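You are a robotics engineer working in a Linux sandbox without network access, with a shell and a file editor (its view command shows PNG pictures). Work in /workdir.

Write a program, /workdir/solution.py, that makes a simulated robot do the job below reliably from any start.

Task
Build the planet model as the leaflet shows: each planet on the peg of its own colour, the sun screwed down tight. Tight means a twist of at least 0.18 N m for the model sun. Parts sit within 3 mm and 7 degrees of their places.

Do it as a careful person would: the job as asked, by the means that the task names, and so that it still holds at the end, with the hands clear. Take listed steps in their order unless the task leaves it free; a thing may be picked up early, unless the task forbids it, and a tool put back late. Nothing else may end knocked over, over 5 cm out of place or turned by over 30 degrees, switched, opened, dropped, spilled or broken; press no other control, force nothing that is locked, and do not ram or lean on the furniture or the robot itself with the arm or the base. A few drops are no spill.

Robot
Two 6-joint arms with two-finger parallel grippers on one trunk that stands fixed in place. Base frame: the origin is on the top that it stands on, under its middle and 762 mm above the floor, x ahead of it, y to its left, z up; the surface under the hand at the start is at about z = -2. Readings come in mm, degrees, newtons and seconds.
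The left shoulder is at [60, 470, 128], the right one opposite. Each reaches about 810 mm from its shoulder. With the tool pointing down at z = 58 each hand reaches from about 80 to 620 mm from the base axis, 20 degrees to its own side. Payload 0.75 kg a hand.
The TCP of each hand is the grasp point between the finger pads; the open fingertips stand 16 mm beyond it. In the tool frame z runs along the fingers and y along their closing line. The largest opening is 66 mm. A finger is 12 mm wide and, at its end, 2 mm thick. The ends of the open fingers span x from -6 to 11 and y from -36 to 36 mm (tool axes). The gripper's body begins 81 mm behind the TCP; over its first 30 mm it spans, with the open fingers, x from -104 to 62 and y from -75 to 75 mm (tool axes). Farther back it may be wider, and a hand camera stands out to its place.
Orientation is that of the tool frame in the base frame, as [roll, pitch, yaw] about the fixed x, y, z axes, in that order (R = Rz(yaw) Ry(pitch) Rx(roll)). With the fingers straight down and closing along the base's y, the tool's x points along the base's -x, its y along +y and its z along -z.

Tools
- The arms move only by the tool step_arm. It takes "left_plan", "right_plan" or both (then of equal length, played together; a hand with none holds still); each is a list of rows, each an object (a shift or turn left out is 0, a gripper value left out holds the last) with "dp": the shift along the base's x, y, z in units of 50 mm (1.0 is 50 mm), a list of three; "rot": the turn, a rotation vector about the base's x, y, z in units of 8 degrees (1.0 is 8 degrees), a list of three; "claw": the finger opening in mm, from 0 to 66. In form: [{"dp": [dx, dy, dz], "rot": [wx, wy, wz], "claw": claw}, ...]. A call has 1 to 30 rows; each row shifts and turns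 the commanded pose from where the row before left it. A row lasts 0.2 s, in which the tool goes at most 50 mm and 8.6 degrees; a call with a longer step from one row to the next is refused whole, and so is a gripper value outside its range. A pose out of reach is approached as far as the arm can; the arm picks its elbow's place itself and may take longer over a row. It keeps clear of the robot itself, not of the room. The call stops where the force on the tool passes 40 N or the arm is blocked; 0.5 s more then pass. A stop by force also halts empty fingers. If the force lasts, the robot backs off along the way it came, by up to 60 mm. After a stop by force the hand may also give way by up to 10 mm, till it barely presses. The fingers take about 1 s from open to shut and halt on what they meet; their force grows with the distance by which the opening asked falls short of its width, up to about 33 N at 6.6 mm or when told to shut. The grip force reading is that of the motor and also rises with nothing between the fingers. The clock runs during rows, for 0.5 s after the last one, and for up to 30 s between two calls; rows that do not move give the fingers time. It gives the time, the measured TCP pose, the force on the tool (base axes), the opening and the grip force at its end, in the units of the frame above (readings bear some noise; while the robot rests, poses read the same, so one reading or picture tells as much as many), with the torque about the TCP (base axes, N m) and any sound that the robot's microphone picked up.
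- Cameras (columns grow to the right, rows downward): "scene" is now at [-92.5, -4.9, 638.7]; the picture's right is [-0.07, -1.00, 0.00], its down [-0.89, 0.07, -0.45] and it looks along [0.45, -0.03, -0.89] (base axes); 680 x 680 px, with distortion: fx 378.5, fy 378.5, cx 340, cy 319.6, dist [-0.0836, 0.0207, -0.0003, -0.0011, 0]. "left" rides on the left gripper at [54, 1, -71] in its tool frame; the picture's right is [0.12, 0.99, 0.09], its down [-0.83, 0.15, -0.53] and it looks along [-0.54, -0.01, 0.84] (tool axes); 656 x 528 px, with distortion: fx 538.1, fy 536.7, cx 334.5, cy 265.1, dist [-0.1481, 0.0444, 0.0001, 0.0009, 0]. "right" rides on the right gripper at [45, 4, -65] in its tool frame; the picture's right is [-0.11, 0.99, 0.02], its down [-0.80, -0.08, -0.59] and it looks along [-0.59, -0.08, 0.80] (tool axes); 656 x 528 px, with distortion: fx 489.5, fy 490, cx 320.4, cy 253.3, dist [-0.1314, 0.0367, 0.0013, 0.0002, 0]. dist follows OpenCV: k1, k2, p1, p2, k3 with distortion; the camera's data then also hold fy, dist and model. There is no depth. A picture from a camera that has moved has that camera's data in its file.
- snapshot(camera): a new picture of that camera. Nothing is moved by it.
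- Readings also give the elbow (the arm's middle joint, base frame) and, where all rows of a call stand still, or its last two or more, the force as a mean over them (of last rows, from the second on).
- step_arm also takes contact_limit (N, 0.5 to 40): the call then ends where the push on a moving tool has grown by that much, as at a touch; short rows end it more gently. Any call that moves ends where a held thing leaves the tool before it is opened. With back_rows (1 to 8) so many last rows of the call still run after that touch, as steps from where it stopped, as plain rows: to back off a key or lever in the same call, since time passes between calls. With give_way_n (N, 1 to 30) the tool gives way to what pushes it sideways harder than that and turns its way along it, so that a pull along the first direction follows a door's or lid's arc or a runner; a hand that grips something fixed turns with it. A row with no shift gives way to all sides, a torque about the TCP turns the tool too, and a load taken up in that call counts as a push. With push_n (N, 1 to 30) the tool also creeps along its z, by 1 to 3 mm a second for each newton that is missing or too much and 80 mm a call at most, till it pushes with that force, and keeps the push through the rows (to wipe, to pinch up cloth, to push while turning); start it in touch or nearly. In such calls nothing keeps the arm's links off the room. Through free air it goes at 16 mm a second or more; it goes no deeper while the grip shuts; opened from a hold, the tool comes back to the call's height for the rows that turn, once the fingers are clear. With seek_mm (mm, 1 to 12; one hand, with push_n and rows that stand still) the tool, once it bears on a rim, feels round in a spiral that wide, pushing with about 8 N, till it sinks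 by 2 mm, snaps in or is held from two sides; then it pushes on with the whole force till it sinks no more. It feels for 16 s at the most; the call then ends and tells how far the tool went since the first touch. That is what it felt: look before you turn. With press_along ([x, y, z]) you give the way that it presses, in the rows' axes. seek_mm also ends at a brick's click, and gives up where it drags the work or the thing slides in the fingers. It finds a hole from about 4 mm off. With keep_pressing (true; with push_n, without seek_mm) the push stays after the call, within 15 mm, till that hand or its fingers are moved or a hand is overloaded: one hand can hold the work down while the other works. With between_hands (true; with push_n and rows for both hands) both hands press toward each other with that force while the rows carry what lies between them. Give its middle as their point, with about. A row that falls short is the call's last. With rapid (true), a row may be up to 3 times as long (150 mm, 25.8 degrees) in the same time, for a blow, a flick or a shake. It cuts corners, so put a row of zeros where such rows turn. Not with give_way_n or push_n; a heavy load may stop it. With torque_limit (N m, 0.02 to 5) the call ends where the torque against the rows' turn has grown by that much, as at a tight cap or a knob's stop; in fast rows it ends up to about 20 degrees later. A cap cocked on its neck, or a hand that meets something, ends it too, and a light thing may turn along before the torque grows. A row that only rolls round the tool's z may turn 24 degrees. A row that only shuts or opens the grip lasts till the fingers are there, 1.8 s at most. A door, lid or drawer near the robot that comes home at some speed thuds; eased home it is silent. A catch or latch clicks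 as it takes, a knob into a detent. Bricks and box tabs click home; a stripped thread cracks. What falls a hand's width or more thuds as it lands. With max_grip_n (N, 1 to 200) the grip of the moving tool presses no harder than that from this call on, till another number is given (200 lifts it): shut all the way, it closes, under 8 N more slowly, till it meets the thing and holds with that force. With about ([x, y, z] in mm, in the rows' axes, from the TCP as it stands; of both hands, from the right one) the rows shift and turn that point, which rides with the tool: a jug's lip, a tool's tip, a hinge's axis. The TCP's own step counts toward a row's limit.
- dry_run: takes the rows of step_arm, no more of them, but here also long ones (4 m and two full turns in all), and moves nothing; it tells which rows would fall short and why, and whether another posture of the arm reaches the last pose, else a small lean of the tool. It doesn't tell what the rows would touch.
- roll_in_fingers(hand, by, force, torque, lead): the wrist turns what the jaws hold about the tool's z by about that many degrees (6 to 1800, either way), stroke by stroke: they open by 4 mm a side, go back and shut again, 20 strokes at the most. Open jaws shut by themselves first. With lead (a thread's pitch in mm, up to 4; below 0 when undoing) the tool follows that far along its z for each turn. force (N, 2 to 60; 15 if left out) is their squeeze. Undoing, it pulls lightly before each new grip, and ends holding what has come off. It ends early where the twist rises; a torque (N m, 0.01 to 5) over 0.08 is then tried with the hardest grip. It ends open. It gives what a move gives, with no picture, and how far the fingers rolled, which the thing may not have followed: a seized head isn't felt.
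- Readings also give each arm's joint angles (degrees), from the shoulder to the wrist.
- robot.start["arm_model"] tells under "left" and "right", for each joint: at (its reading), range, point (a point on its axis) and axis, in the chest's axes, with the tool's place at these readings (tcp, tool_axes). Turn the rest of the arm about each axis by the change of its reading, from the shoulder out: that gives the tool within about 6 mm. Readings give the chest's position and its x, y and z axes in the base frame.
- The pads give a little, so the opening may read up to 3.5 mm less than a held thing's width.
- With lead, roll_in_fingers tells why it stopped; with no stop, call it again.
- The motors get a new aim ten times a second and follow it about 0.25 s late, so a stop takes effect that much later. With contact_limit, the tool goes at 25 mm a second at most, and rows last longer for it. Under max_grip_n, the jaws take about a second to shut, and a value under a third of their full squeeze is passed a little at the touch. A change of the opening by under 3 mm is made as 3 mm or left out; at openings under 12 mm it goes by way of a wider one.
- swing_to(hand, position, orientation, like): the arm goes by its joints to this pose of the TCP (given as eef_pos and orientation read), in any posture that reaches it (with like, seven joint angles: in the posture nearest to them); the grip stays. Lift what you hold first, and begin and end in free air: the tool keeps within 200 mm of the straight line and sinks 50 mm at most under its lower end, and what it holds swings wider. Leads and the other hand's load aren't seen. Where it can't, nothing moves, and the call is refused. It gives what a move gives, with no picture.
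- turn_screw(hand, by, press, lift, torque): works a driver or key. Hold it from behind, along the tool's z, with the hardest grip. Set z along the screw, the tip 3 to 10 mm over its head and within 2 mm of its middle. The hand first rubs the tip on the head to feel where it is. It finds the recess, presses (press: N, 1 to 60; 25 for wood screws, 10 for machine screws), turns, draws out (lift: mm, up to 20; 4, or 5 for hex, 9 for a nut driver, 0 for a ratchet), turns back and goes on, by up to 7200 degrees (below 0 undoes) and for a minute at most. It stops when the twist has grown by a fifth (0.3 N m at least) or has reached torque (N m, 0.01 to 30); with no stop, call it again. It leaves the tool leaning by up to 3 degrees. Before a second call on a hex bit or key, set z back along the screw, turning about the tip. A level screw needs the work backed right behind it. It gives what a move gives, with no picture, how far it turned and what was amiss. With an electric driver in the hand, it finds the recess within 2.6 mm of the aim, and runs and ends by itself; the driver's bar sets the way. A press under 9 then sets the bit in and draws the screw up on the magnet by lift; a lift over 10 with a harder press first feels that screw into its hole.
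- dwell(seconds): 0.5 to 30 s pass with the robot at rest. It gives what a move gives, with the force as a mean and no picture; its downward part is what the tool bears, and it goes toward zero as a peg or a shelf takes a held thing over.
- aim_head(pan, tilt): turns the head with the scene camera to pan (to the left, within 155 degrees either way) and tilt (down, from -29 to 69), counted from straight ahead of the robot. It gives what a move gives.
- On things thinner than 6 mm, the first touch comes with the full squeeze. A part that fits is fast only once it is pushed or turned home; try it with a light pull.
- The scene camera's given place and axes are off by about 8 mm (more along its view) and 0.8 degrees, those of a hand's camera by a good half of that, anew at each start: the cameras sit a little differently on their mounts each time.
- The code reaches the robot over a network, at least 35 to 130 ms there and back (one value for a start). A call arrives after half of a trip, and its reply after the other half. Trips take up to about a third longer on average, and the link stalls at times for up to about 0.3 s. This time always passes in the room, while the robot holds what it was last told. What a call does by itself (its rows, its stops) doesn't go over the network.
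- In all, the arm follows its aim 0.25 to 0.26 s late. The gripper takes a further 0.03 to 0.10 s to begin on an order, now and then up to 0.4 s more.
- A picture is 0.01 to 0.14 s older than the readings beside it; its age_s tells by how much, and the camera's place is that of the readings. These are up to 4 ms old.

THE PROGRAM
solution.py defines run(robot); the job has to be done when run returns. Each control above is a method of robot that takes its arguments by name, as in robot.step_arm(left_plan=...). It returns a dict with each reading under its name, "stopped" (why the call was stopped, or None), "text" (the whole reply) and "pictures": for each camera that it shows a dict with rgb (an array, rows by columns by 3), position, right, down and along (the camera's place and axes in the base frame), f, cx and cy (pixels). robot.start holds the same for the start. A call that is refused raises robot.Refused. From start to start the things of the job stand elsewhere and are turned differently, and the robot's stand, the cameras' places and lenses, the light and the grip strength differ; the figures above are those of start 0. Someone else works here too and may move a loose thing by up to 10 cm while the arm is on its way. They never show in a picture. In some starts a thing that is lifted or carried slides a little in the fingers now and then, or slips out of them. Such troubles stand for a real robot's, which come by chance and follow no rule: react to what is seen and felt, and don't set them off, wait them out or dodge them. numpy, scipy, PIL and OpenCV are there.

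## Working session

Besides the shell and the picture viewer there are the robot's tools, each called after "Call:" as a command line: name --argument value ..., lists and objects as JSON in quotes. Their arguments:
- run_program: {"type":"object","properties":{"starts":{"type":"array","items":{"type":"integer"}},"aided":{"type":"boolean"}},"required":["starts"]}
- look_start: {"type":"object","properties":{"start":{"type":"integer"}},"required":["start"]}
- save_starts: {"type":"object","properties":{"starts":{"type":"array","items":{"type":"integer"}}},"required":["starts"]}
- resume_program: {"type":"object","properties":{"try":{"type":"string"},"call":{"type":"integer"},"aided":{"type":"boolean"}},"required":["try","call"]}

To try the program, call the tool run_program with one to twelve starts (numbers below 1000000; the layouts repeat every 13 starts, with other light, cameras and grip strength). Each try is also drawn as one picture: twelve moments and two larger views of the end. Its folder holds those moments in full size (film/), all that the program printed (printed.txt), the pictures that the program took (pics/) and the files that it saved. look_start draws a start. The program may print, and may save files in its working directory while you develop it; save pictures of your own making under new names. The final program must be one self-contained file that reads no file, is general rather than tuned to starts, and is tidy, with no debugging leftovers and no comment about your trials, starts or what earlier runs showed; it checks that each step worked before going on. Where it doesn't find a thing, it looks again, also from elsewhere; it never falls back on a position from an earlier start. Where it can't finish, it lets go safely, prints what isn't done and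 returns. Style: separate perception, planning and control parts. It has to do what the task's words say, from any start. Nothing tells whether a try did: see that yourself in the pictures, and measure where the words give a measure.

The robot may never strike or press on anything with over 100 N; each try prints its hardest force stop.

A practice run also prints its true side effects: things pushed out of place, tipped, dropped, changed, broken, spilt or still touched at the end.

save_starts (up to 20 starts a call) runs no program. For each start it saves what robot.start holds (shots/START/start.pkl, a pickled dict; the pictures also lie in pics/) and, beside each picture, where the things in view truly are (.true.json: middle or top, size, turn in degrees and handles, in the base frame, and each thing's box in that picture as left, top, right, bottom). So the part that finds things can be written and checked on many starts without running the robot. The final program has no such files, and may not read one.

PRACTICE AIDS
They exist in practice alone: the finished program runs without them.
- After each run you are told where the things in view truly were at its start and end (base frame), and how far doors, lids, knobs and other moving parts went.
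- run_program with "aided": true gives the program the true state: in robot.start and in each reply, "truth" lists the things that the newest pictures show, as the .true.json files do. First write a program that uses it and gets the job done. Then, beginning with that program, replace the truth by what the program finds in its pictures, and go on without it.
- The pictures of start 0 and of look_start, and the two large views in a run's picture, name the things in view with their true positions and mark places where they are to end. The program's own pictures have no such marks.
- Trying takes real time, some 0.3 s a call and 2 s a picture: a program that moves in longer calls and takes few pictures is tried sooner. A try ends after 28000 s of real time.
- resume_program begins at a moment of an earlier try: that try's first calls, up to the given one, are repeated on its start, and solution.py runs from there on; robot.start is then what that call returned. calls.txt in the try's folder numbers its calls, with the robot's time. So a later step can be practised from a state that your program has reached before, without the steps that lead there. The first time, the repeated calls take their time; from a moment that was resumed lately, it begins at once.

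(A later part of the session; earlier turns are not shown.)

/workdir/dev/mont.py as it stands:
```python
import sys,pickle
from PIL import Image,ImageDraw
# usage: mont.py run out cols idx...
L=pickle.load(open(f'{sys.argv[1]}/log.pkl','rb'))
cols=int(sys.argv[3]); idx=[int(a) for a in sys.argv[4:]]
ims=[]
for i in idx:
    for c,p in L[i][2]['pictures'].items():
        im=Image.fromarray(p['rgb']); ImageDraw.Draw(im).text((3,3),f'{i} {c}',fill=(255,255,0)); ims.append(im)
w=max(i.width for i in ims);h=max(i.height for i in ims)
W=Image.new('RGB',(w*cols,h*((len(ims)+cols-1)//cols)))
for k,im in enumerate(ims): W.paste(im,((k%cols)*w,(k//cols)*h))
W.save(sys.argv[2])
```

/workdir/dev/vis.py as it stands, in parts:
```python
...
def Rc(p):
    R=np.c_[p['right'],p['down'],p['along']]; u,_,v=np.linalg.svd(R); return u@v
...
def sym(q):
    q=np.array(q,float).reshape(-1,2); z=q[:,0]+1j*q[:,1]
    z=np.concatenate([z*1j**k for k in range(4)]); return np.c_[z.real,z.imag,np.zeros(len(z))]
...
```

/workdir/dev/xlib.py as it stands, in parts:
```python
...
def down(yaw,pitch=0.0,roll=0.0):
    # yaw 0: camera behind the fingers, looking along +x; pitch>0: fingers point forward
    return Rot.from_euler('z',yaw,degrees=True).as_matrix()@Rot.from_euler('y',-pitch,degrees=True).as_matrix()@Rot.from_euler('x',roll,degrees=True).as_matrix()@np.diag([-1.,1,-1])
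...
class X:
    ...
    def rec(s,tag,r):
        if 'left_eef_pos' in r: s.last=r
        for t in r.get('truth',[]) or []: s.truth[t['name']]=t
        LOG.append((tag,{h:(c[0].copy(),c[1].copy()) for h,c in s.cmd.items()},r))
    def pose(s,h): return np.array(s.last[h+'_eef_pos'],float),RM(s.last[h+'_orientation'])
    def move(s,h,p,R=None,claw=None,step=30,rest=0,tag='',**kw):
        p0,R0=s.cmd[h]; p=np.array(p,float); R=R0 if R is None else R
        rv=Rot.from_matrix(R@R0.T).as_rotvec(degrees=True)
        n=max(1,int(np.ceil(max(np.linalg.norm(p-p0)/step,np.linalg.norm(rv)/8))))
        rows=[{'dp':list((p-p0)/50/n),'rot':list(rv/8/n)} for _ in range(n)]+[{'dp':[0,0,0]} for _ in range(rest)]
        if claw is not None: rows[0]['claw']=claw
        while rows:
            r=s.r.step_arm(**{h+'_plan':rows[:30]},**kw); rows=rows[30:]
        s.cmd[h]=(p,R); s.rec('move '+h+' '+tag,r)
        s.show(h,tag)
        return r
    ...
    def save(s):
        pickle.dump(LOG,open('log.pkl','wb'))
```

```bash
cd /workdir && cat > dev/kin.py <<'E'
import numpy as np
from scipy.spatial.transform import Rotation as Rot
def rx(a): c,s=np.cos(a),np.sin(a); return np.array([[1,0,0],[0,c,-s],[0,s,c]])
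def ry(a): c,s=np.cos(a),np.sin(a); return np.array([[c,0,s],[0,1,0],[-s,0,c]])
def rz(a): c,s=np.cos(a),np.sin(a); return np.array([[c,-s,0],[s,c,0],[0,0,1]])
TOOL=np.array([[0,0,1.],[0,1,0],[-1,0,0]])
def fk(h,q,G=(59.55,300,300,199.8)):
    sg=-1 if h=='left' else 1
    p=np.array([60,-470.*sg,128]); A=[];P=[]
    A.append(np.array([0,0,sg*1.]));P.append(p); R=rz(sg*q[0])
    A.append(R[:,1]);P.append(p); R=R@ry(q[1]); p=p+R@[G[0],0,G[1]]
    A.append(R[:,1]);P.append(p); R=R@ry(q[2]-np.pi/2); p=p+R[:,0]*G[2]
    A.append(sg*R[:,0]);P.append(p); R=R@rx(sg*q[3])
    A.append(R[:,1]);P.append(p); R=R@ry(q[4])
    A.append(sg*R[:,0]);P.append(p); R=R@rx(sg*q[5]); p=p+R[:,0]*G[3]
    return p,R@TOOL,np.array(A),np.array(P)
def jac(h,q):
    p,R,A,P=fk(h,q); return np.vstack([np.cross(A,p-P).T,A.T])
def ik(h,p,R,q):
    q=np.array(q,float)
    for _ in range(12):
        p0,R0,A,P=fk(h,q); e=np.r_[p-p0,Rot.from_matrix(R@R0.T).as_rotvec()]
        q=q+np.clip(np.linalg.solve(np.vstack([np.cross(A,p0-P).T,A.T]),e),-.4,.4)
        if np.abs(e).max()<1e-5: break
    return q
def qread(r,h): return np.radians(np.delete(r[h+'_joint angles'],2))
def RM(o): return Rot.from_euler('xyz',o,degrees=True).as_matrix()
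E
cat > dev/k1.py <<'E'
import sys; sys.path.insert(0,'/workdir/dev')
from vis import *; from kin import *
from scipy.optimize import least_squares
V=pickle.load(open('/tmp/V.pkl','rb'))
def res(G): return np.concatenate([fk(v['h'],qread(v['rd'],v['h']),G)[0]-v['rd'][v['h']+'_eef_pos'] for v in V])
o=least_squares(res,[60,300,300,200]); print(o.x,o.fun.std())
print(np.std([Rot.from_matrix(fk(v['h'],qread(v['rd'],v['h']))[1]@RM(v['rd'][v['h']+'_orientation']).T).as_rotvec(degrees=True) for v in V],0))
PAT=sym([53,1,54.49,33.91,35.59,24.01,12.12,32.05])
B={0:(251,22,-2,-50),7:(289,-9,-3,-71),5:(338,-100,-7,-127)}
def grav(h,q):
    p,R,A,P=fk(h,q)
    ms=[(0.8,P[1]*.3+P[2]*.7,2),(0.75,(P[2]+P[3])/2,3),(0.9,p-R[:,2]*110,6)]
    t=np.zeros(6)
    for m,c,n in ms:
        t[:n]+=(np.cross(c-P[:n],[0,0,-9.81*m/1000])*A[:n]).sum(1)
    return t
for s in (0,7,5):
  for h in ('left','right'):
    U=[v for v in V if v['s']==s and v['h']==h and len(v['mi'])>=7]
    X=[]
    for v in U:
        ok,rv,tv=cv2.solvePnP(PAT[v['mi']],v['uv'].copy(),v['K'],v['D'],v['rv'].copy(),v['tv'].copy(),True)
        R=cv2.Rodrigues(rv)[0]; v['Rbc']=R.T; v['cb']=-R.T@tv.ravel()
        Rt=RM(v['rd'][h+'_orientation']); X.append((Rt.T@(v['cam']['position']-v['rd'][h+'_eef_pos']),Rt.T@Rc(v['cam'])))
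    xt=np.mean([x[0] for x in X],0); xR=Rot.from_matrix([x[1] for x in X]).mean().as_matrix()
    print(s,h,len(U),'mount',xt,np.std([x[0] for x in X],0),np.std([Rot.from_matrix(x[1]@xR.T).as_rotvec(degrees=True) for x in X],0))
    for v in U:
        v['q']=ik(h,np.array(v['rd'][h+'_eef_pos']),RM(v['rd'][h+'_orientation']),qread(v['rd'],h)); v['g']=grav(h,v['q'])
    def res(x,full=False):
        out=[]
        Rb=rz(np.radians(B[s][3]+x[15])); b=np.array(B[s][:3])+x[12:15]+[0,0,14]
        for v in U:
            q=v['q']+np.radians(x[:6]+x[17:23]*v['g']); p,R,_,_=fk(h,q)
            c=p+R@(xt+x[6:9]); C=R@Rot.from_rotvec(x[9:12],degrees=True).as_matrix()@xR
            out.append(np.r_[b+Rb@v['cb']*(1+x[16]/100)-c,Rot.from_matrix(Rb@v['Rbc']@C.T).as_rotvec(degrees=True)*4])
        if full: return np.array(out)/[1,1,1,4,4,4]
        return np.r_[np.ravel(out),x*0.5/np.array([3]*6+[4]*3+[1]*3+[.4,.4,3,1,5]+[1]*6)]
    o=least_squares(res,np.zeros(23)); x=o.x; E=res(x,True)
    print(' dq',x[:6],'cam',x[6:12],'base',x[12:17],'comp',x[17:]); print(' rms',E.std(0))
    if s==5 and h=='right':
        for v,e in zip(U,E): print(v['i'],len(v['mi']),e,np.degrees(v['q']))
E
python3 dev/k1.py
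```

```text
[ 59.48 300.02 300.08 199.77] 0.2758949072413555
[0.07 0.05 0.08]
0 left 29 mount [ 55.58   0.16 -70.32] [0.13 0.16 0.15] [0.03 0.04 0.03]
 dq [-0.1  -0.01 -0.13  0.8  -1.07 -2.58] cam [-1.19 -0.51  2.42  0.08 -0.17  0.32] base [ 0.01  0.02  4.19 -1.04 -6.17] comp [-0.    0.01  0.18 -0.09 -0.2   0.  ]
 rms [0.6  0.59 0.26 0.07 0.06 0.07]
0 right 27 mount [ 43.98   4.95 -65.01] [0.12 0.19 0.16] [0.03 0.05 0.02]
 dq [-1.09  1.08 -0.65 -0.89  4.35 -1.43] cam [ 3.23 -6.61 -0.72  0.2  -0.07  0.18] base [-0.5  -1.15  2.33 -2.5  -6.19] comp [ 0.   -0.05  0.01 -0.13 -0.01  0.  ]
 rms [0.33 0.3  0.29 0.06 0.06 0.04]
7 left 29 mount [ 50.26  -8.3  -67.14] [0.19 0.15 0.19] [0.04 0.05 0.03]
 dq [-0.09  0.92 -1.34 -1.6   1.06 -0.13] cam [-0.09  1.27  3.86 -0.23 -0.17 -0.05] base [-0.41  0.89  1.29 -0.67 -5.36] comp [-0.   -0.05  0.4  -0.06 -0.11  0.  ]
 rms [0.4  0.43 0.93 0.21 0.11 0.05]
7 right 28 mount [ 52.17  -2.27 -65.93] [0.17 0.16 0.17] [0.04 0.04 0.03]
 dq [-0.86 -0.64  0.53  2.19  0.24  2.09] cam [ 4.66 -2.08 -0.42 -0.19  0.22  0.34] base [ 0.11  0.28  4.15 -1.6  -5.86] comp [ 0.    0.02 -0.13  0.23  0.11  0.  ]
 rms [0.23 0.22 0.39 0.06 0.06 0.04]
5 left 28 mount [ 53.84  -9.13 -67.37] [0.2  0.19 0.17] [0.04 0.05 0.03]
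 dq [-0.9  -0.1  -0.5   2.31  0.33  0.75] cam [ 1.74  3.33 -3.8  -0.16 -0.31 -0.3 ] base [ -0.01   0.03   2.99  -0.53 -11.33] comp [-0.   -0.    0.14 -0.18 -0.13  0.  ]
 rms [0.16 0.22 0.27 0.03 0.05 0.05]
5 right 28 mount [ 47.29  -2.64 -69.18] [0.14 0.15 0.12] [0.05 0.03 0.04]
 dq [ 0.59 -0.16  0.34 -1.07 -0.81  0.89] cam [ 7.07 -1.95 -8.78 -0.03 -0.28  0.18] base [  0.16   0.23   2.19  -0.47 -11.13] comp [-0.    0.   -0.01  0.1  -0.02  0.  ]
 rms [0.15 0.14 0.17 0.03 0.04 0.04]
65 14 [-0.18 -0.34 -0.13  0.08 -0.06  0.06] [62.21 13.27 91.18 -0.29 76.31 62.28]
67 16 [-0.07 -0.12  0.02  0.03 -0.06 -0.01] [ 47.77  29.88  66.09  17.94 101.11  48.64]
69 16 [ 0.4  -0.16 -0.12 -0.02  0.08  0.07] [ 51.94  35.4   56.82   3.66 112.83   8.15]
71 16 [-0.14 -0.16 -0.12  0.03 -0.06 -0.04] [ 55.05  29.08  68.61 -10.64 100.4  -35.19]
73 15 [ 0.01 -0.1  -0.03 -0.04  0.01  0.01] [ 43.39  19.07  85.71   0.58  77.15 -76.55]
75 14 [-0.06  0.02  0.15 -0.01 -0.02 -0.01] [ 45.87  12.43  95.18   0.62  73.94 -44.2 ]
77 14 [-0.08  0.37 -0.04 -0.02 -0.06 -0.07] [ 54.37   8.72 100.09   0.36  72.05   9.26]
79 15 [ 0.25 -0.16  0.44 -0.01  0.03 -0.01] [ 38.69   8.06 102.39  20.93  72.55 -12.83]
81 15 [ 0.01  0.11 -0.12  0.01 -0.03  0.  ] [ 69.17  13.81  94.35 -18.11  80.97  27.89]
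83 14 [ 0.27  0.17 -0.02 -0.02 -0.01 -0.01] [ 62.43 -22.   132.33  -7.89  51.28  21.17]
85 14 [ 0.06  0.11 -0.11  0.03  0.01  0.07] [ 56.57  -6.11 101.47  -0.29  84.7   11.8 ]
87 15 [ 0.04 -0.06 -0.22 -0.03  0.01 -0.03] [ 62.72  24.77  75.54  -0.59  80.74 102.73]
89 16 [ 0.19 -0.18  0.16  0.03  0.02  0.04] [49.41 23.35 77.81 18.95 80.84 86.69]
91 14 [-0.28 -0.02 -0.27 -0.01 -0.01  0.04] [ 80.12   8.2  103.35 -21.94  67.72  88.06]
93 15 [-0.25 -0.06 -0.39  0.04 -0.06  0.02] [59.39 10.25 97.07 -0.46 72.78 39.72]
95 15 [-0.05 -0.16 -0.19  0.03 -0.02 -0.06] [59.35 10.41 96.85 -0.46 72.84 39.48]
97 15 [-0.07  0.14  0.06 -0.01  0.01 -0.  ] [59.06 10.41 96.85 -0.46 72.84 39.3 ]
99 15 [ 0.06  0.03  0.16 -0.04  0.03  0.02] [58.85 10.72 96.48 -0.46 72.9  39.08]
101 15 [ 0.03  0.05  0.14 -0.04  0.02  0.02] [58.85 10.72 96.48 -0.46 72.9  39.08]
103 15 [-0.07 -0.01  0.03 -0.03 -0.01  0.02] [58.89 10.73 96.47 -0.46 72.9  39.22]
105 15 [ 0.1   0.05  0.2  -0.02  0.06 -0.06] [59.23 10.72 96.48 -0.46 72.9  39.47]
107 15 [-0.12 -0.04 -0.01  0.   -0.04 -0.05] [59.57 10.78 96.67 -0.42 73.01 39.79]
109 15 [-0.09 -0.    0.02 -0.02 -0.02 -0.05] [59.58 10.76 96.7  -0.43 73.14 39.8 ]
111 15 [-0.08  0.01 -0.02 -0.01 -0.01  0.04] [59.56 10.77 96.62 -0.43 73.99 39.87]
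113 15 [-0.02  0.1   0.25  0.01  0.05  0.03] [59.59 10.5  95.92 -0.5  75.03 39.91]
115 15 [-0.1  -0.02  0.    0.03  0.02  0.03] [59.6  10.52 95.87 -0.51 74.28 39.93]
117 15 [ 0.02 -0.07  0.15  0.05  0.01 -0.04] [59.61 10.55 96.8  -0.48 73.04 39.85]
119 12 [-0.03  0.11 -0.03 -0.03 -0.02 -0.02] [59.46 10.52 96.84 -0.26 72.98 39.54]
```

```bash
cd /workdir && awk '$1=="planet"||$1=="model"{print $(NF-2)}' /tmp/all.txt | sort | uniq -c; sed -i 's/G=(59.55,300,300,199.8)/G=(59.55,300,300,199.8)/' dev/kin.py; sed -i 's/^        s.show(h,tag)/        if tag: s.show(h,tag)/' dev/xlib.py; cat > dev/e3.py <<'E'
def run(robot):
    x=X(robot); D=[]
    try:
        print(robot.dry_run(left_plan=[{'dp':[0,0,0]}])['text'])
        print(robot.dry_run(left_plan=[{'dp':[20,0,0]}])['text'])
        print(robot.dry_run(left_plan=[{'dp':[0,0,-20]}]))
        for h,sg in (('left',-1),('right',1)):
            for P in ([330,sg*30,150],[300,-sg*300,150]):
                x.move(h,[P[0],P[1],200],down(sg*30)); x.move(h,P,down(sg*30),rest=1)
                q0=ik(h,*x.cmd[h],qread(x.last,h))
                seq=np.r_[np.arange(0,2.5,.15),np.arange(2.5,-2.5,-.15),np.arange(-2.5,0.6,.5)]
                for a in seq:
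                    qc=q0+np.radians(a)*np.array([.5,1,-1,.5,.5,.5]); p,R,_,_=fk(h,qc)
                    r=x.move(h,p,R)
                    D.append((h,P[1],qc,ik(h,*x.pose(h),qread(r,h)),r[h+'_force'],r[h+'_ft_torque'],r['t']))
                r=robot.dwell(seconds=5); x.rec('dwell',r)
                D.append((h,P[1],qc,ik(h,*x.pose(h),qread(r,h)),r[h+'_force'],r[h+'_ft_torque'],r['t']))
            x.move(h,[300,-sg*400,250],down(0))
    finally: pickle.dump(D,open('fr.pkl','wb'))
E
cat dev/xlib.py dev/kin.py dev/e3.py > solution.py
```

```text
    130 0
```

Call:
run_program --starts '[13,19]'

```text
start 13: the program ran to its end; ended at 217 s after 249 calls; force stops 0; side effects: none; picture: runs/005_start13/film.png
truly, at the start (base frame, mm): star base middle [290.0, -23.0, 39.0], turned -55.0 degrees; white orbit arm middle [214.0, 232.0, 22.0], turned 89.0 degrees; orange orbit arm middle [264.0, 261.0, 22.0], turned -86.0 degrees; pink orbit arm middle [311.0, 263.0, 22.0], turned 89.0 degrees; purple orbit arm middle [381.0, 286.0, 22.0], turned 90.0 degrees; planet mercury middle [186.0, -267.0, 18.0], turned 18.0 degrees; planet venus middle [280.0, -408.0, 20.0], turned -91.0 degrees; planet earth middle [222.0, -388.0, 20.0], turned -110.0 degrees; planet mars middle [342.0, -284.0, 19.0], turned -68.0 degrees; planet jupiter middle [288.0, -314.0, 27.0], turned 134.0 degrees; planet saturn middle [189.0, -333.0, 24.0], turned 173.0 degrees; planet uranus middle [272.0, -227.0, 23.0], turned 22.0 degrees; planet neptune middle [339.0, -209.0, 22.0], turned 119.0 degrees; planet ring middle [377.0, 175.0, 16.0], turned -79.0 degrees; model sun middle [365.0, -386.0, 38.0], turned 50.0 degrees; leaflet middle [585.0, 9.0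, 131.0], turned -89.0 degrees
truly, at the end (base frame, mm): star base middle [287.0, -22.0, 39.0], turned -55.0 degrees; white orbit arm middle [214.0, 232.0, 22.0], turned 89.0 degrees; orange orbit arm middle [264.0, 261.0, 22.0], turned -86.0 degrees; pink orbit arm middle [311.0, 263.0, 22.0], turned 89.0 degrees; purple orbit arm middle [381.0, 286.0, 22.0], turned 90.0 degrees; planet mercury middle [186.0, -267.0, 18.0], turned 18.0 degrees; planet venus middle [280.0, -408.0, 20.0], turned -91.0 degrees; planet earth middle [222.0, -388.0, 20.0], turned -110.0 degrees; planet mars middle [342.0, -284.0, 19.0], turned -68.0 degrees; planet jupiter middle [288.0, -314.0, 27.0], turned 134.0 degrees; planet saturn middle [189.0, -333.0, 24.0], turned 173.0 degrees; planet uranus middle [272.0, -227.0, 23.0], turned 22.0 degrees; planet neptune middle [339.0, -209.0, 22.0], turned 119.0 degrees; planet ring middle [377.0, 175.0, 16.0], turned -79.0 degrees; model sun middle [365.0, -386.0, 38.0], turned 50.0 degrees; motif press lever middle [574.0, 286.0, 293.0], turned to -0.0 degrees (shut 0.0, open 65.0)
truly, parts that move: motif press lever turns from 0 (shut) to 65 (open) degrees: -0 at the start, -0 to -0 on the way, -0 at the end
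every row is in reach
left hand would fall short: row 1 (row 1: the arm is stretched; short by 998.0 mm and 0.0 degrees; no clear posture reaches the last pose from here)
{'stopped': None, 'text': 'left hand would fall short: row 1 (row 1: joint 2 at its end (1 is at the shoulder); short by 531.0 mm and 0.0 degrees; no clear posture reaches the last pose from here)', 'left hand would fall short': 'row 1 (row 1: joint 2 at its end (1 is at the shoulder); short by 531.0 mm and 0.0 degrees; no clear posture reaches the last pose from here)', 'pictures': {}}

start 19: the program ran to its end; ended at 237 s after 249 calls; force stops 0; side effects: none; picture: runs/005_start19/film.png
truly, at the start (base frame, mm): star base middle [365.0, -123.0, 37.0], turned -114.0 degrees; white orbit arm middle [275.0, 165.0, 20.0], turned -92.0 degrees; orange orbit arm middle [316.0, 171.0, 20.0], turned 89.0 degrees; pink orbit arm middle [383.0, 177.0, 20.0], turned -91.0 degrees; purple orbit arm middle [429.0, 183.0, 20.0], turned 87.0 degrees; planet mercury middle [251.0, -300.0, 16.0], turned 119.0 degrees; planet venus middle [318.0, -486.0, 18.0], turned -58.0 degrees; planet earth middle [408.0, -338.0, 18.0], turned 87.0 degrees; planet mars middle [406.0, -409.0, 17.0], turned 119.0 degrees; planet jupiter middle [326.0, -405.0, 26.0], turned -96.0 degrees; planet saturn middle [392.0, -463.0, 22.0], turned 60.0 degrees; planet uranus middle [359.0, -311.0, 21.0], turned 73.0 degrees; planet neptune middle [273.0, -444.0, 20.0], turned 88.0 degrees; planet ring middle [427.0, 72.0, 15.0], turned 108.0 degrees; model sun middle [247.0, -381.0, 36.0], turned 154.0 degrees; wooden star middle [375.0, 517.0, -1.0], turned 145.0 degrees
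truly, at the end (base frame, mm): star base middle [365.0, -123.0, 37.0], turned -114.0 degrees; white orbit arm middle [275.0, 165.0, 20.0], turned -92.0 degrees; orange orbit arm middle [318.0, 173.0, 20.0], turned 84.0 degrees; pink orbit arm middle [383.0, 177.0, 20.0], turned -91.0 degrees; purple orbit arm middle [429.0, 183.0, 20.0], turned 87.0 degrees; planet mercury middle [251.0, -300.0, 16.0], turned 119.0 degrees; planet venus middle [318.0, -486.0, 18.0], turned -58.0 degrees; planet earth middle [408.0, -338.0, 18.0], turned 87.0 degrees; planet mars middle [406.0, -409.0, 17.0], turned 119.0 degrees; planet jupiter middle [326.0, -405.0, 26.0], turned -96.0 degrees; planet saturn middle [392.0, -463.0, 22.0], turned 60.0 degrees; planet uranus middle [359.0, -311.0, 21.0], turned 73.0 degrees; planet neptune middle [273.0, -444.0, 20.0], turned 88.0 degrees; planet ring middle [427.0, 72.0, 15.0], turned 108.0 degrees; model sun middle [247.0, -381.0, 36.0], turned 154.0 degrees; blunt pencil middle [338.0, 392.0, 1.0], turned 89.0 degrees
every row is in reach
left hand would fall short: row 1 (row 1: the arm is stretched; short by 798.0 mm and 0.0 degrees; no clear posture reaches the last pose from here)
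{'stopped': None, 'text': 'left hand would fall short: row 1 (row 1: joint 2 at its end (1 is at the shoulder); short by 471.0 mm and 0.0 degrees; no clear posture reaches the last pose from here)', 'left hand would fall short': 'row 1 (row 1: joint 2 at its end (1 is at the shoulder); short by 471.0 mm and 0.0 degrees; no clear posture reaches the last pose from here)', 'pictures': {}}
```

```bash
cd /workdir; python3 -c "import matplotlib; print(matplotlib.__version__)"; python3 - <<'E'
import pickle,numpy as np,cv2
np.set_printoptions(precision=2,suppress=True,linewidth=200)
W=np.full((8*150,6*220,3),255,np.uint8); row=0
for s in (13,19):
    D=pickle.load(open(f'/workdir/runs/005_start{s}/fr.pkl','rb'))
    keys=[]; [keys.append(d[:2]) for d in D if d[:2] not in keys]
    for k in keys:
        E=[d for d in D if d[:2]==k]; qc=np.degrees([d[2] for d in E]); q=np.degrees([d[3] for d in E])
        print(s,k,'q',qc[0],'\n  up',(qc-q)[12:18].mean(0),(qc-q)[12:18].std(0),'\n  dn',(qc-q)[38:50].mean(0),(qc-q)[38:50].std(0),'creep',q[-1]-q[-2])
        for j in range(6):
            pts=np.c_[j*220+110+(qc[:,j]-qc[0,j])*40*(1 if j in(1,2) else 2),row*150+75-(qc-q)[:,j]*(40 if j in(1,2) else 120)].astype(np.int32)
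            cv2.line(W,(j*220,row*150+75),(j*220+210,row*150+75),(200,200,200)); cv2.polylines(W,[pts],False,(200,0,0),1,cv2.LINE_AA)
        row+=1
cv2.imwrite('/tmp/a.png',W)
E
```

```text
13 ('left', -30) q [ 61.63  61.86  -0.87  -0.   119.02  31.63] 
  up [  5.51   7.48  -5.66   0.79  -5.63 -20.45] [0.08 0.38 0.45 0.07 0.28 0.07] 
  dn [  4.33   3.57  -1.43  -0.65  -8.11 -21.75] [0.36 0.49 0.75 0.21 0.62 0.32] creep [0. 0. 0. 0. 0. 0.]
13 ('left', 300) q [ 35.31  93.59 -93.89   0.   180.3    5.31] 
  up [  4.45  45.55 -99.7    0.48  55.38 -22.41] [0.12 0.24 0.24 0.12 0.12 0.12] 
  dn [   3.47   46.54 -104.53   -1.44   58.74  -25.06] [0.16 3.93 8.09 0.17 4.1  0.28] creep [0. 0. 0. 0. 0. 0.]
13 ('right', 30) q [ 61.63  80.21 -11.32   0.   134.03  31.63] 
  up [  3.36  37.15 -69.38   1.53  33.42  -1.87] [0.15 0.17 0.6  0.03 0.39 0.37] 
  dn [  1.31  33.11 -64.27   0.03  30.54  -2.11] [0.22 0.47 0.79 0.23 0.42 0.11] creep [ 0.    0.01  0.01  0.   -0.01  0.  ]
13 ('right', -300) q [ 35.31 -10.08 116.34   0.    73.74   5.31] 
  up [ 5.22  5.99 -3.13 -0.03 -2.91  2.25] [0.06 0.14 0.14 0.12 0.1  0.06] 
  dn [ 5.23  4.71 -1.68 -0.72 -3.64  2.64] [0.1  0.13 0.11 0.09 0.11 0.09] creep [ 0. -0.  0.  0.  0.  0.]
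19 ('left', -30) q [ 61.63  80.2  -11.3   -0.   134.02  31.63] 
  up [  2.15  34.21 -67.83   1.39  34.2    0.5 ] [0.06 0.27 0.35 0.1  0.16 0.08] 
  dn [  1.82  30.26 -61.99   0.9   30.77  -0.41] [0.04 0.53 1.09 0.06 0.62 0.06] creep [-0.02  0.04  0.11  0.09 -0.06  0.07]
19 ('left', 300) q [ 35.31 -10.08 116.34   0.    73.74   5.31] 
  up [ 6.07  3.43 -3.47  0.28  0.1   4.22] [0.09 0.06 0.07 0.06 0.07 0.04] 
  dn [ 6.03  2.07 -2.01 -0.25 -0.48  4.14] [0.12 0.07 0.13 0.08 0.1  0.03] creep [ 0.19  0.14 -0.14  0.    0.09  0.09]
19 ('right', 30) q [ 61.63  80.2  -11.3   -0.   134.02  31.63] 
  up [  1.31  36.41 -69.83   0.91  33.83  -1.25] [0.06 0.25 0.53 0.09 0.32 0.05] 
  dn [  1.1   32.36 -63.89   0.07  30.42  -1.95] [0.04 0.54 0.8  0.12 0.39 0.14] creep [0. 0. 0. 0. 0. 0.]
19 ('right', -300) q [ 35.31 -10.08 116.34  -0.    73.74   5.31] 
  up [ 5.48  5.52 -3.2  -0.2  -2.64  2.58] [0.04 0.14 0.12 0.06 0.21 0.05] 
  dn [ 5.65  4.41 -1.7  -0.83 -3.3   3.16] [0.08 0.12 0.17 0.07 0.12 0.13] creep [-0.  0.  0.  0. -0.  0.]Traceback (most recent call last):
  File "<string>", line 1, in <module>
    import matplotlib; print(matplotlib.__version__)
    ^^^^^^^^^^^^^^^^^
ModuleNotFoundError: No module named 'matplotlib'
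```

View /tmp/a.png

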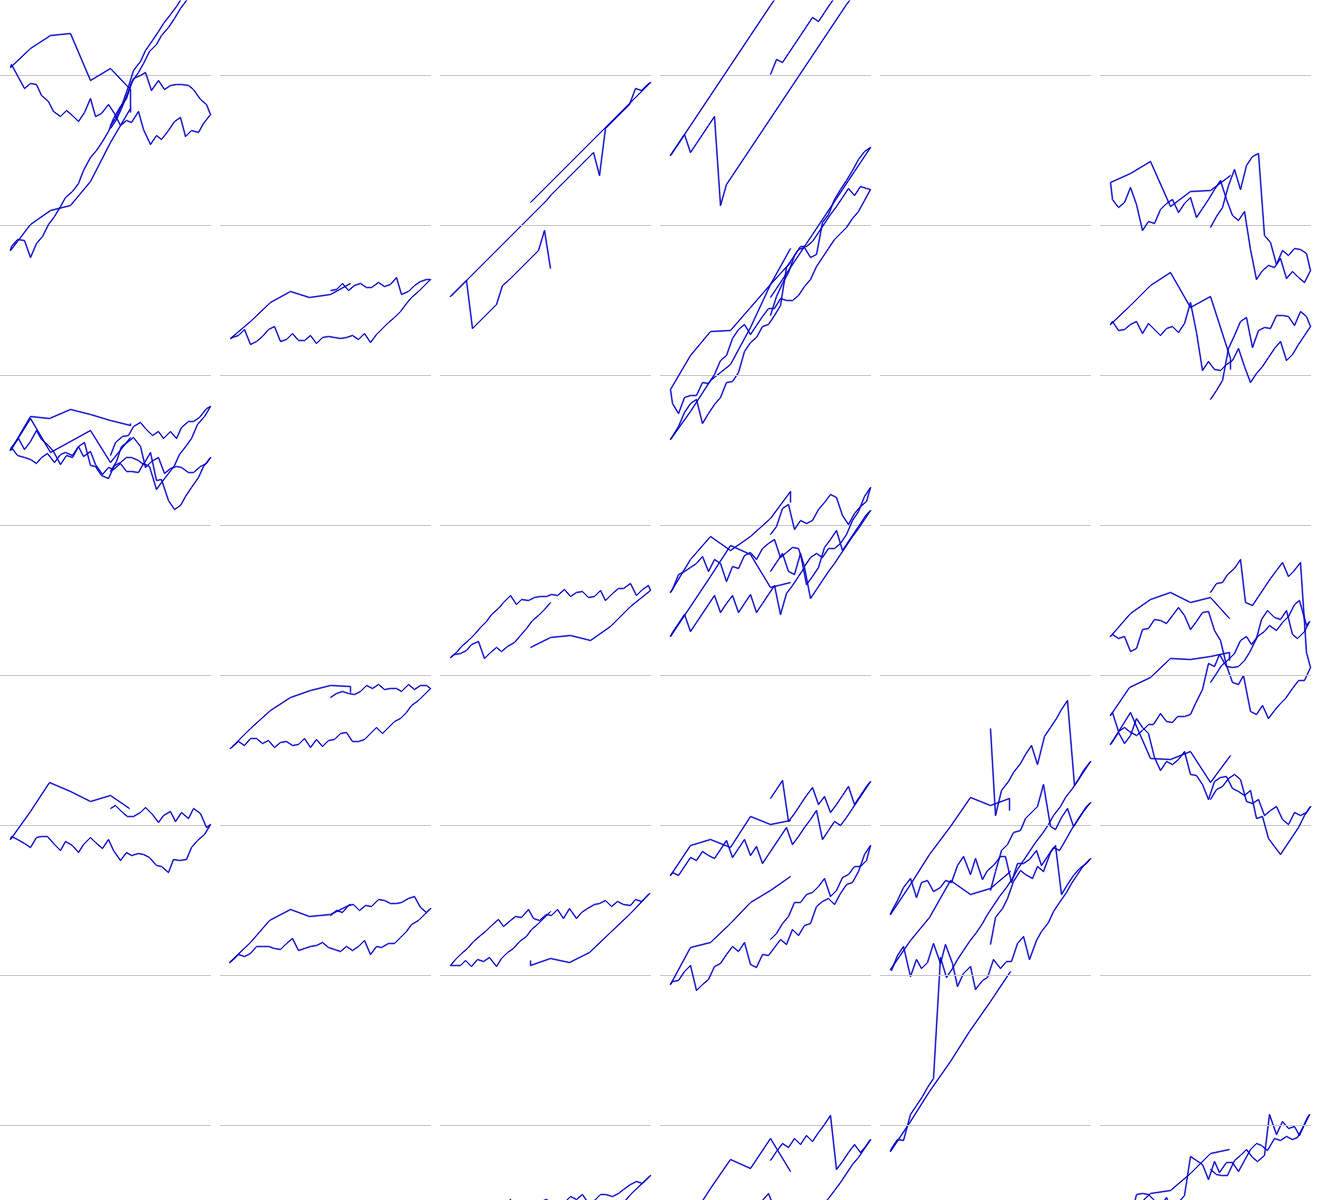

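```bash
cd /workdir && python3 - <<'E'
s=open('dev/e3.py').read()
s=s.replace("([330,sg*30,150],[300,-sg*300,150])","([260,-sg*10,140],[300,-sg*300,140])")
s='\n'.join(l for l in s.split('\n') if 'dry_run' not in l)
open('dev/e3.py','w').write(s)
E
cat dev/xlib.py dev/kin.py dev/e3.py > solution.py
```

```text
(no output)
```

Call:
run_program --starts '[14,15]'

```text
start 14: the program ran to its end; ended at 235 s after 246 calls; force stops 0; side effects: none; picture: runs/006_start14/film.png
truly, at the start (base frame, mm): star base middle [294.0, -115.0, 37.0], turned -69.0 degrees; white orbit arm middle [262.0, 175.0, 21.0], turned 88.0 degrees; orange orbit arm middle [315.0, 172.0, 21.0], turned 86.0 degrees; pink orbit arm middle [375.0, 194.0, 21.0], turned 88.0 degrees; purple orbit arm middle [427.0, 177.0, 21.0], turned -119.0 degrees; planet mercury middle [304.0, -469.0, 16.0], turned 134.0 degrees; planet venus middle [208.0, -336.0, 18.0], turned 96.0 degrees; planet earth middle [366.0, -417.0, 18.0], turned 69.0 degrees; planet mars middle [219.0, -480.0, 17.0], turned 72.0 degrees; planet jupiter middle [295.0, -393.0, 26.0], turned -122.0 degrees; planet saturn middle [227.0, -393.0, 22.0], turned 45.0 degrees; planet uranus middle [367.0, -311.0, 21.0], turned 152.0 degrees; planet neptune middle [285.0, -351.0, 20.0], turned -175.0 degrees; planet ring middle [427.0, 83.0, 15.0], turned 82.0 degrees; model sun middle [361.0, -477.0, 36.0], turned 119.0 degrees; wooden star middle [398.0, 526.0, 0.0], turned 142.0 degrees
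truly, at the end (base frame, mm): star base middle [294.0, -115.0, 37.0], turned -69.0 degrees; white orbit arm middle [262.0, 175.0, 21.0], turned 88.0 degrees; orange orbit arm middle [315.0, 172.0, 21.0], turned 86.0 degrees; pink orbit arm middle [375.0, 194.0, 21.0], turned 88.0 degrees; purple orbit arm middle [427.0, 177.0, 21.0], turned -119.0 degrees; planet mercury middle [304.0, -469.0, 16.0], turned 134.0 degrees; planet venus middle [208.0, -336.0, 18.0], turned 96.0 degrees; planet earth middle [366.0, -417.0, 18.0], turned 69.0 degrees; planet mars middle [219.0, -480.0, 17.0], turned 72.0 degrees; planet jupiter middle [295.0, -393.0, 26.0], turned -122.0 degrees; planet saturn middle [227.0, -393.0, 22.0], turned 45.0 degrees; planet uranus middle [367.0, -311.0, 21.0], turned 152.0 degrees; planet neptune middle [285.0, -351.0, 20.0], turned -175.0 degrees; planet ring middle [427.0, 83.0, 15.0], turned 82.0 degrees; model sun middle [361.0, -477.0, 36.0], turned 119.0 degrees; parts tray middle [302.0, -410.0, 3.0], turned -88.0 degrees

start 15: the program ran to its end; ended at 230 s after 246 calls; force stops 0; side effects: none; picture: runs/006_start15/film.png
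truly, at the start (base frame, mm): star base middle [292.0, -87.0, 33.0], turned -71.0 degrees; white orbit arm middle [232.0, 183.0, 18.0], turned 84.0 degrees; orange orbit arm middle [293.0, 179.0, 18.0], turned 101.0 degrees; pink orbit arm middle [333.0, 193.0, 18.0], turned 105.0 degrees; purple orbit arm middle [396.0, 193.0, 18.0], turned 124.0 degrees; planet mercury middle [250.0, -290.0, 12.0], turned -122.0 degrees; planet venus middle [366.0, -375.0, 14.0], turned -177.0 degrees; planet earth middle [328.0, -267.0, 14.0], turned 7.0 degrees; planet mars middle [326.0, -422.0, 13.0], turned 93.0 degrees; planet jupiter middle [299.0, -366.0, 22.0], turned 32.0 degrees; planet saturn middle [226.0, -353.0, 18.0], turned 123.0 degrees; planet uranus middle [398.0, -258.0, 17.0], turned -37.0 degrees; planet neptune middle [259.0, -440.0, 16.0], turned -91.0 degrees; planet ring middle [370.0, 93.0, 12.0], turned -73.0 degrees; model sun middle [381.0, -444.0, 32.0], turned 88.0 degrees; bead heat press switch middle [474.0, -368.0, 17.0], slid to 0.0 (shut 0.0, open 14.0)
truly, at the end (base frame, mm): star base middle [292.0, -87.0, 33.0], turned -71.0 degrees; white orbit arm middle [232.0, 183.0, 18.0], turned 84.0 degrees; orange orbit arm middle [293.0, 179.0, 18.0], turned 101.0 degrees; pink orbit arm middle [333.0, 193.0, 18.0], turned 105.0 degrees; purple orbit arm middle [396.0, 193.0, 18.0], turned 124.0 degrees; planet mercury middle [250.0, -290.0, 12.0], turned -122.0 degrees; planet venus middle [366.0, -375.0, 14.0], turned -177.0 degrees; planet earth middle [328.0, -267.0, 14.0], turned 7.0 degrees; planet mars middle [326.0, -422.0, 13.0], turned 93.0 degrees; planet jupiter middle [299.0, -366.0, 22.0], turned 32.0 degrees; planet saturn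 middle [226.0, -353.0, 18.0], turned 123.0 degrees; planet uranus middle [398.0, -258.0, 17.0], turned -37.0 degrees; planet neptune middle [259.0, -440.0, 16.0], turned -91.0 degrees; planet ring middle [370.0, 93.0, 12.0], turned -73.0 degrees; model sun middle [381.0, -444.0, 32.0], turned 88.0 degrees; blunt pencil middle [323.0, 402.0, -3.0], turned 89.0 degrees
truly, parts that move: bead heat press switch slides from 0 (shut) to 14 (open) mm: 0 at the start, 0 to 0 on the way, 0 at the end
```

```bash
cd /workdir; python3 - <<'E'
import pickle,numpy as np,cv2
np.set_printoptions(precision=2,suppress=True,linewidth=200)
W=np.full((8*130,6*220,3),255,np.uint8); row=0
for s in (14,15):
    D=pickle.load(open(f'/workdir/runs/006_start{s}/fr.pkl','rb'))
    keys=[]; [keys.append(d[:2]) for d in D if d[:2] not in keys]
    for k in keys:
        E=[d for d in D if d[:2]==k]; qc=np.degrees([d[2] for d in E]); q=np.degrees([d[3] for d in E])
        print(s,k,'q',qc[0],'\n  up',(qc-q)[12:18].mean(0),(qc-q)[12:18].std(0),'\n  dn',(qc-q)[38:50].mean(0),(qc-q)[38:50].std(0),'creep',q[-1]-q[-2])
        for j in range(6):
            pts=np.c_[j*220+110+(qc[:,j]-qc[0,j])*40*(1 if j in(1,2) else 2),row*130+65-(qc-q)[:,j]*(40 if j in(1,2) else 120)].astype(np.int32)
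            cv2.line(W,(j*220,row*130+65),(j*220+210,row*130+65),(200,200,200)); cv2.polylines(W,[pts],False,(200,0,0),1,cv2.LINE_AA)
        row+=1
cv2.imwrite('/tmp/a.png',W)
E
```

```text
14 ('left', 10) q [66.5  30.14 63.25  0.   86.61 36.5 ] 
  up [ 0.12  0.4  -1.04  0.65  0.46 -0.03] [0.09 0.1  0.14 0.1  0.1  0.05] 
  dn [-0.14 -1.38 -0.35  0.38  0.24 -0.43] [0.04 0.21 0.3  0.08 0.25 0.13] creep [-0.03  0.04 -0.07  0.14  0.05 -0.04]
14 ('left', 300) q [ 35.31  -9.51 117.75  -0.    71.76   5.31] 
  up [ 0.49  0.66 -0.68  0.41  0.31  0.39] [0.06 0.09 0.11 0.07 0.08 0.06] 
  dn [ 0.2  -0.54  0.28 -0.01 -0.03  0.04] [0.09 0.12 0.13 0.12 0.1  0.1 ] creep [ 0.13 -0.01 -0.01 -0.01 -0.08  0.13]
14 ('right', -10) q [66.5  30.14 63.25 -0.   86.61 36.5 ] 
  up [-0.07  0.35 -1.26  0.35  0.56 -0.27] [0.07 0.1  0.15 0.13 0.08 0.06] 
  dn [-0.34 -1.19 -0.72  0.05  0.48 -0.38] [0.06 0.14 0.23 0.13 0.19 0.21] creep [ 0.    0.13 -0.09  0.06  0.04 -0.01]
14 ('right', -300) q [ 35.31  -9.51 117.75  -0.    71.76   5.31] 
  up [ 0.18  0.75 -1.15  0.16  0.39  0.26] [0.06 0.09 0.12 0.16 0.14 0.09] 
  dn [ 0.03 -0.2  -0.25 -0.4  -0.11  0.15] [0.1  0.12 0.11 0.2  0.13 0.16] creep [-0. -0.  0.  0.  0. -0.]
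15 ('left', 10) q [66.5  30.14 63.25  0.   86.61 36.5 ] 
  up [-0.12  0.28 -0.55  0.81 -0.09 -0.1 ] [0.05 0.12 0.19 0.08 0.08 0.05] 
  dn [-0.35 -1.23 -0.41  0.37  0.18 -0.36] [0.08 0.11 0.19 0.14 0.17 0.06] creep [ 0.    0.02 -0.    0.   -0.02  0.  ]
15 ('left', 300) q [ 35.31  -9.51 117.75  -0.    71.76   5.31] 
  up [ 0.27  0.9  -0.72  0.38  0.03  0.19] [0.05 0.07 0.12 0.04 0.05 0.09] 
  dn [-0.02 -0.26  0.22 -0.1  -0.43 -0.1 ] [0.09 0.08 0.07 0.15 0.08 0.15] creep [0. 0. 0. 0. 0. 0.]
15 ('right', -10) q [66.5  30.14 63.25 -0.   86.61 36.5 ] 
  up [-0.    0.61 -1.25  0.84  0.79 -0.25] [0.01 0.05 0.06 0.07 0.05 0.05] 
  dn [-0.3  -1.25 -0.49  0.31  0.42 -0.52] [0.07 0.13 0.17 0.13 0.14 0.06] creep [ 0.03  0.1  -0.16  0.    0.07  0.03]
15 ('right', -300) q [ 35.31  -9.51 117.75   0.    71.76   5.31] 
  up [ 0.26  0.92 -0.81  0.39  0.27  0.22] [0.08 0.13 0.13 0.07 0.08 0.1 ] 
  dn [ 0.01 -0.31  0.02 -0.21  0.02  0.04] [0.07 0.1  0.1  0.13 0.13 0.13] creep [ 0.02  0.   -0.02 -0.    0.02  0.02]
```

View /tmp/a.png

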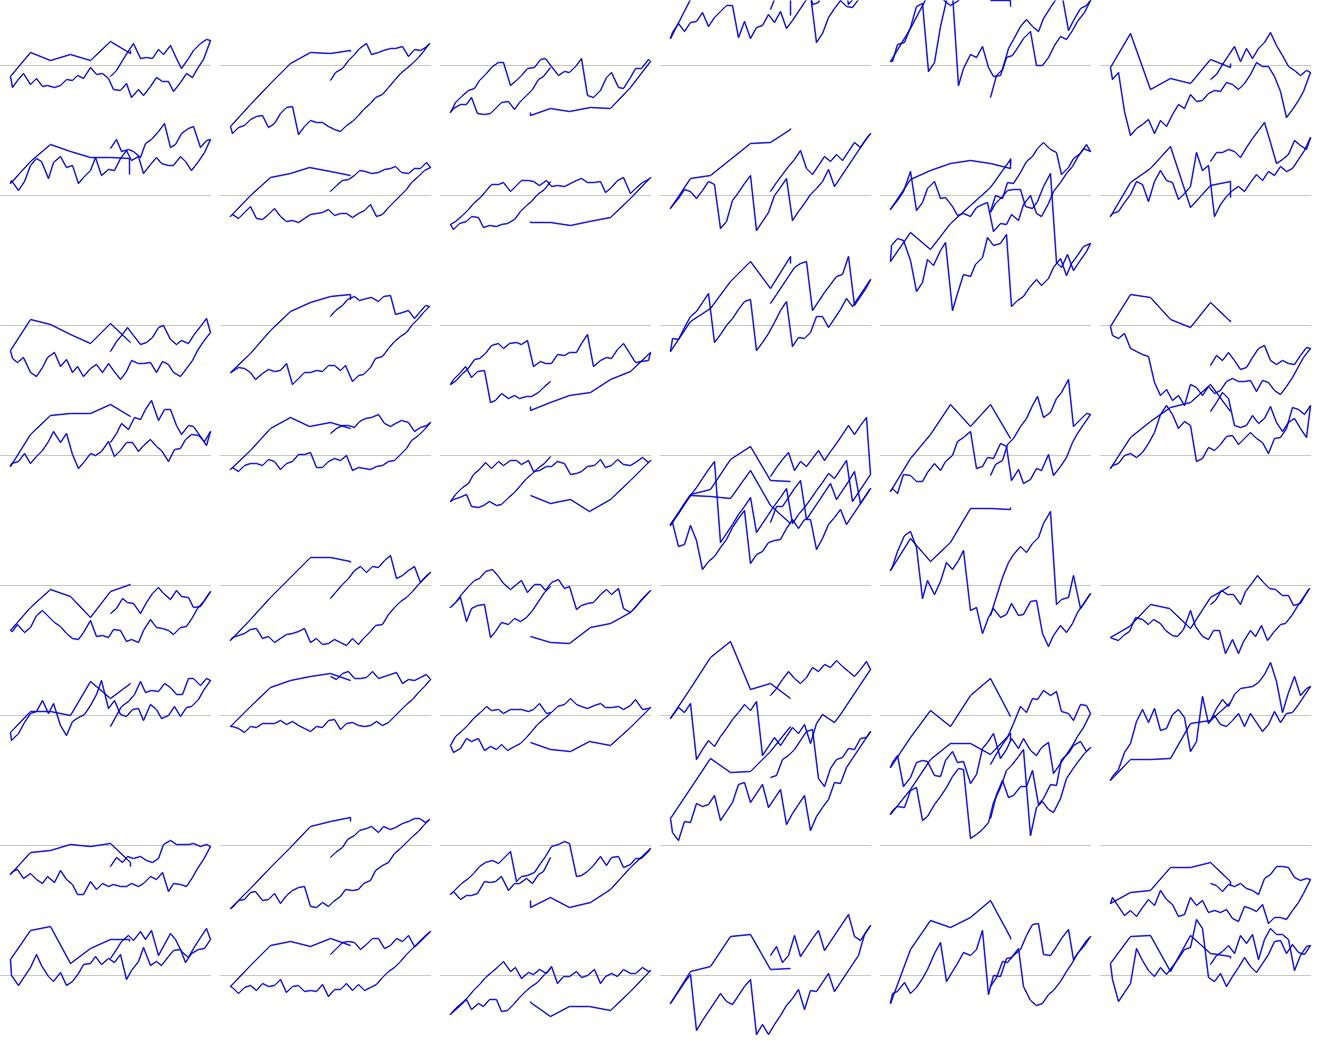

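```bash
cd /workdir && python3 dev/mont.py runs/004_start5 /tmp/a.png 2 55 57 59 61; python3 - <<'E'
import pickle
from PIL import Image
L=pickle.load(open('/workdir/runs/003_start0/log.pkl','rb'))
W=Image.new('RGB',(1320,520))
W.paste(Image.fromarray(L[17][2]['pictures']['scene']['rgb']).crop((180,170,400,343)).resize((660,520),Image.LANCZOS),(0,0))
d=pickle.load(open('/workdir/shots/12/start.pkl','rb'))
W.paste(Image.fromarray(d['pictures']['scene']['rgb']).crop((170,150,390,323)).resize((660,520),Image.LANCZOS),(660,0))
W.save('/tmp/b.png')
print(Image.open('/workdir/runs/003_start0/film.png').size,Image.open('/workdir/runs/003_start0/film/04_13s.png').size)
E
```

```text
(1280, 1000) (640, 400)
```

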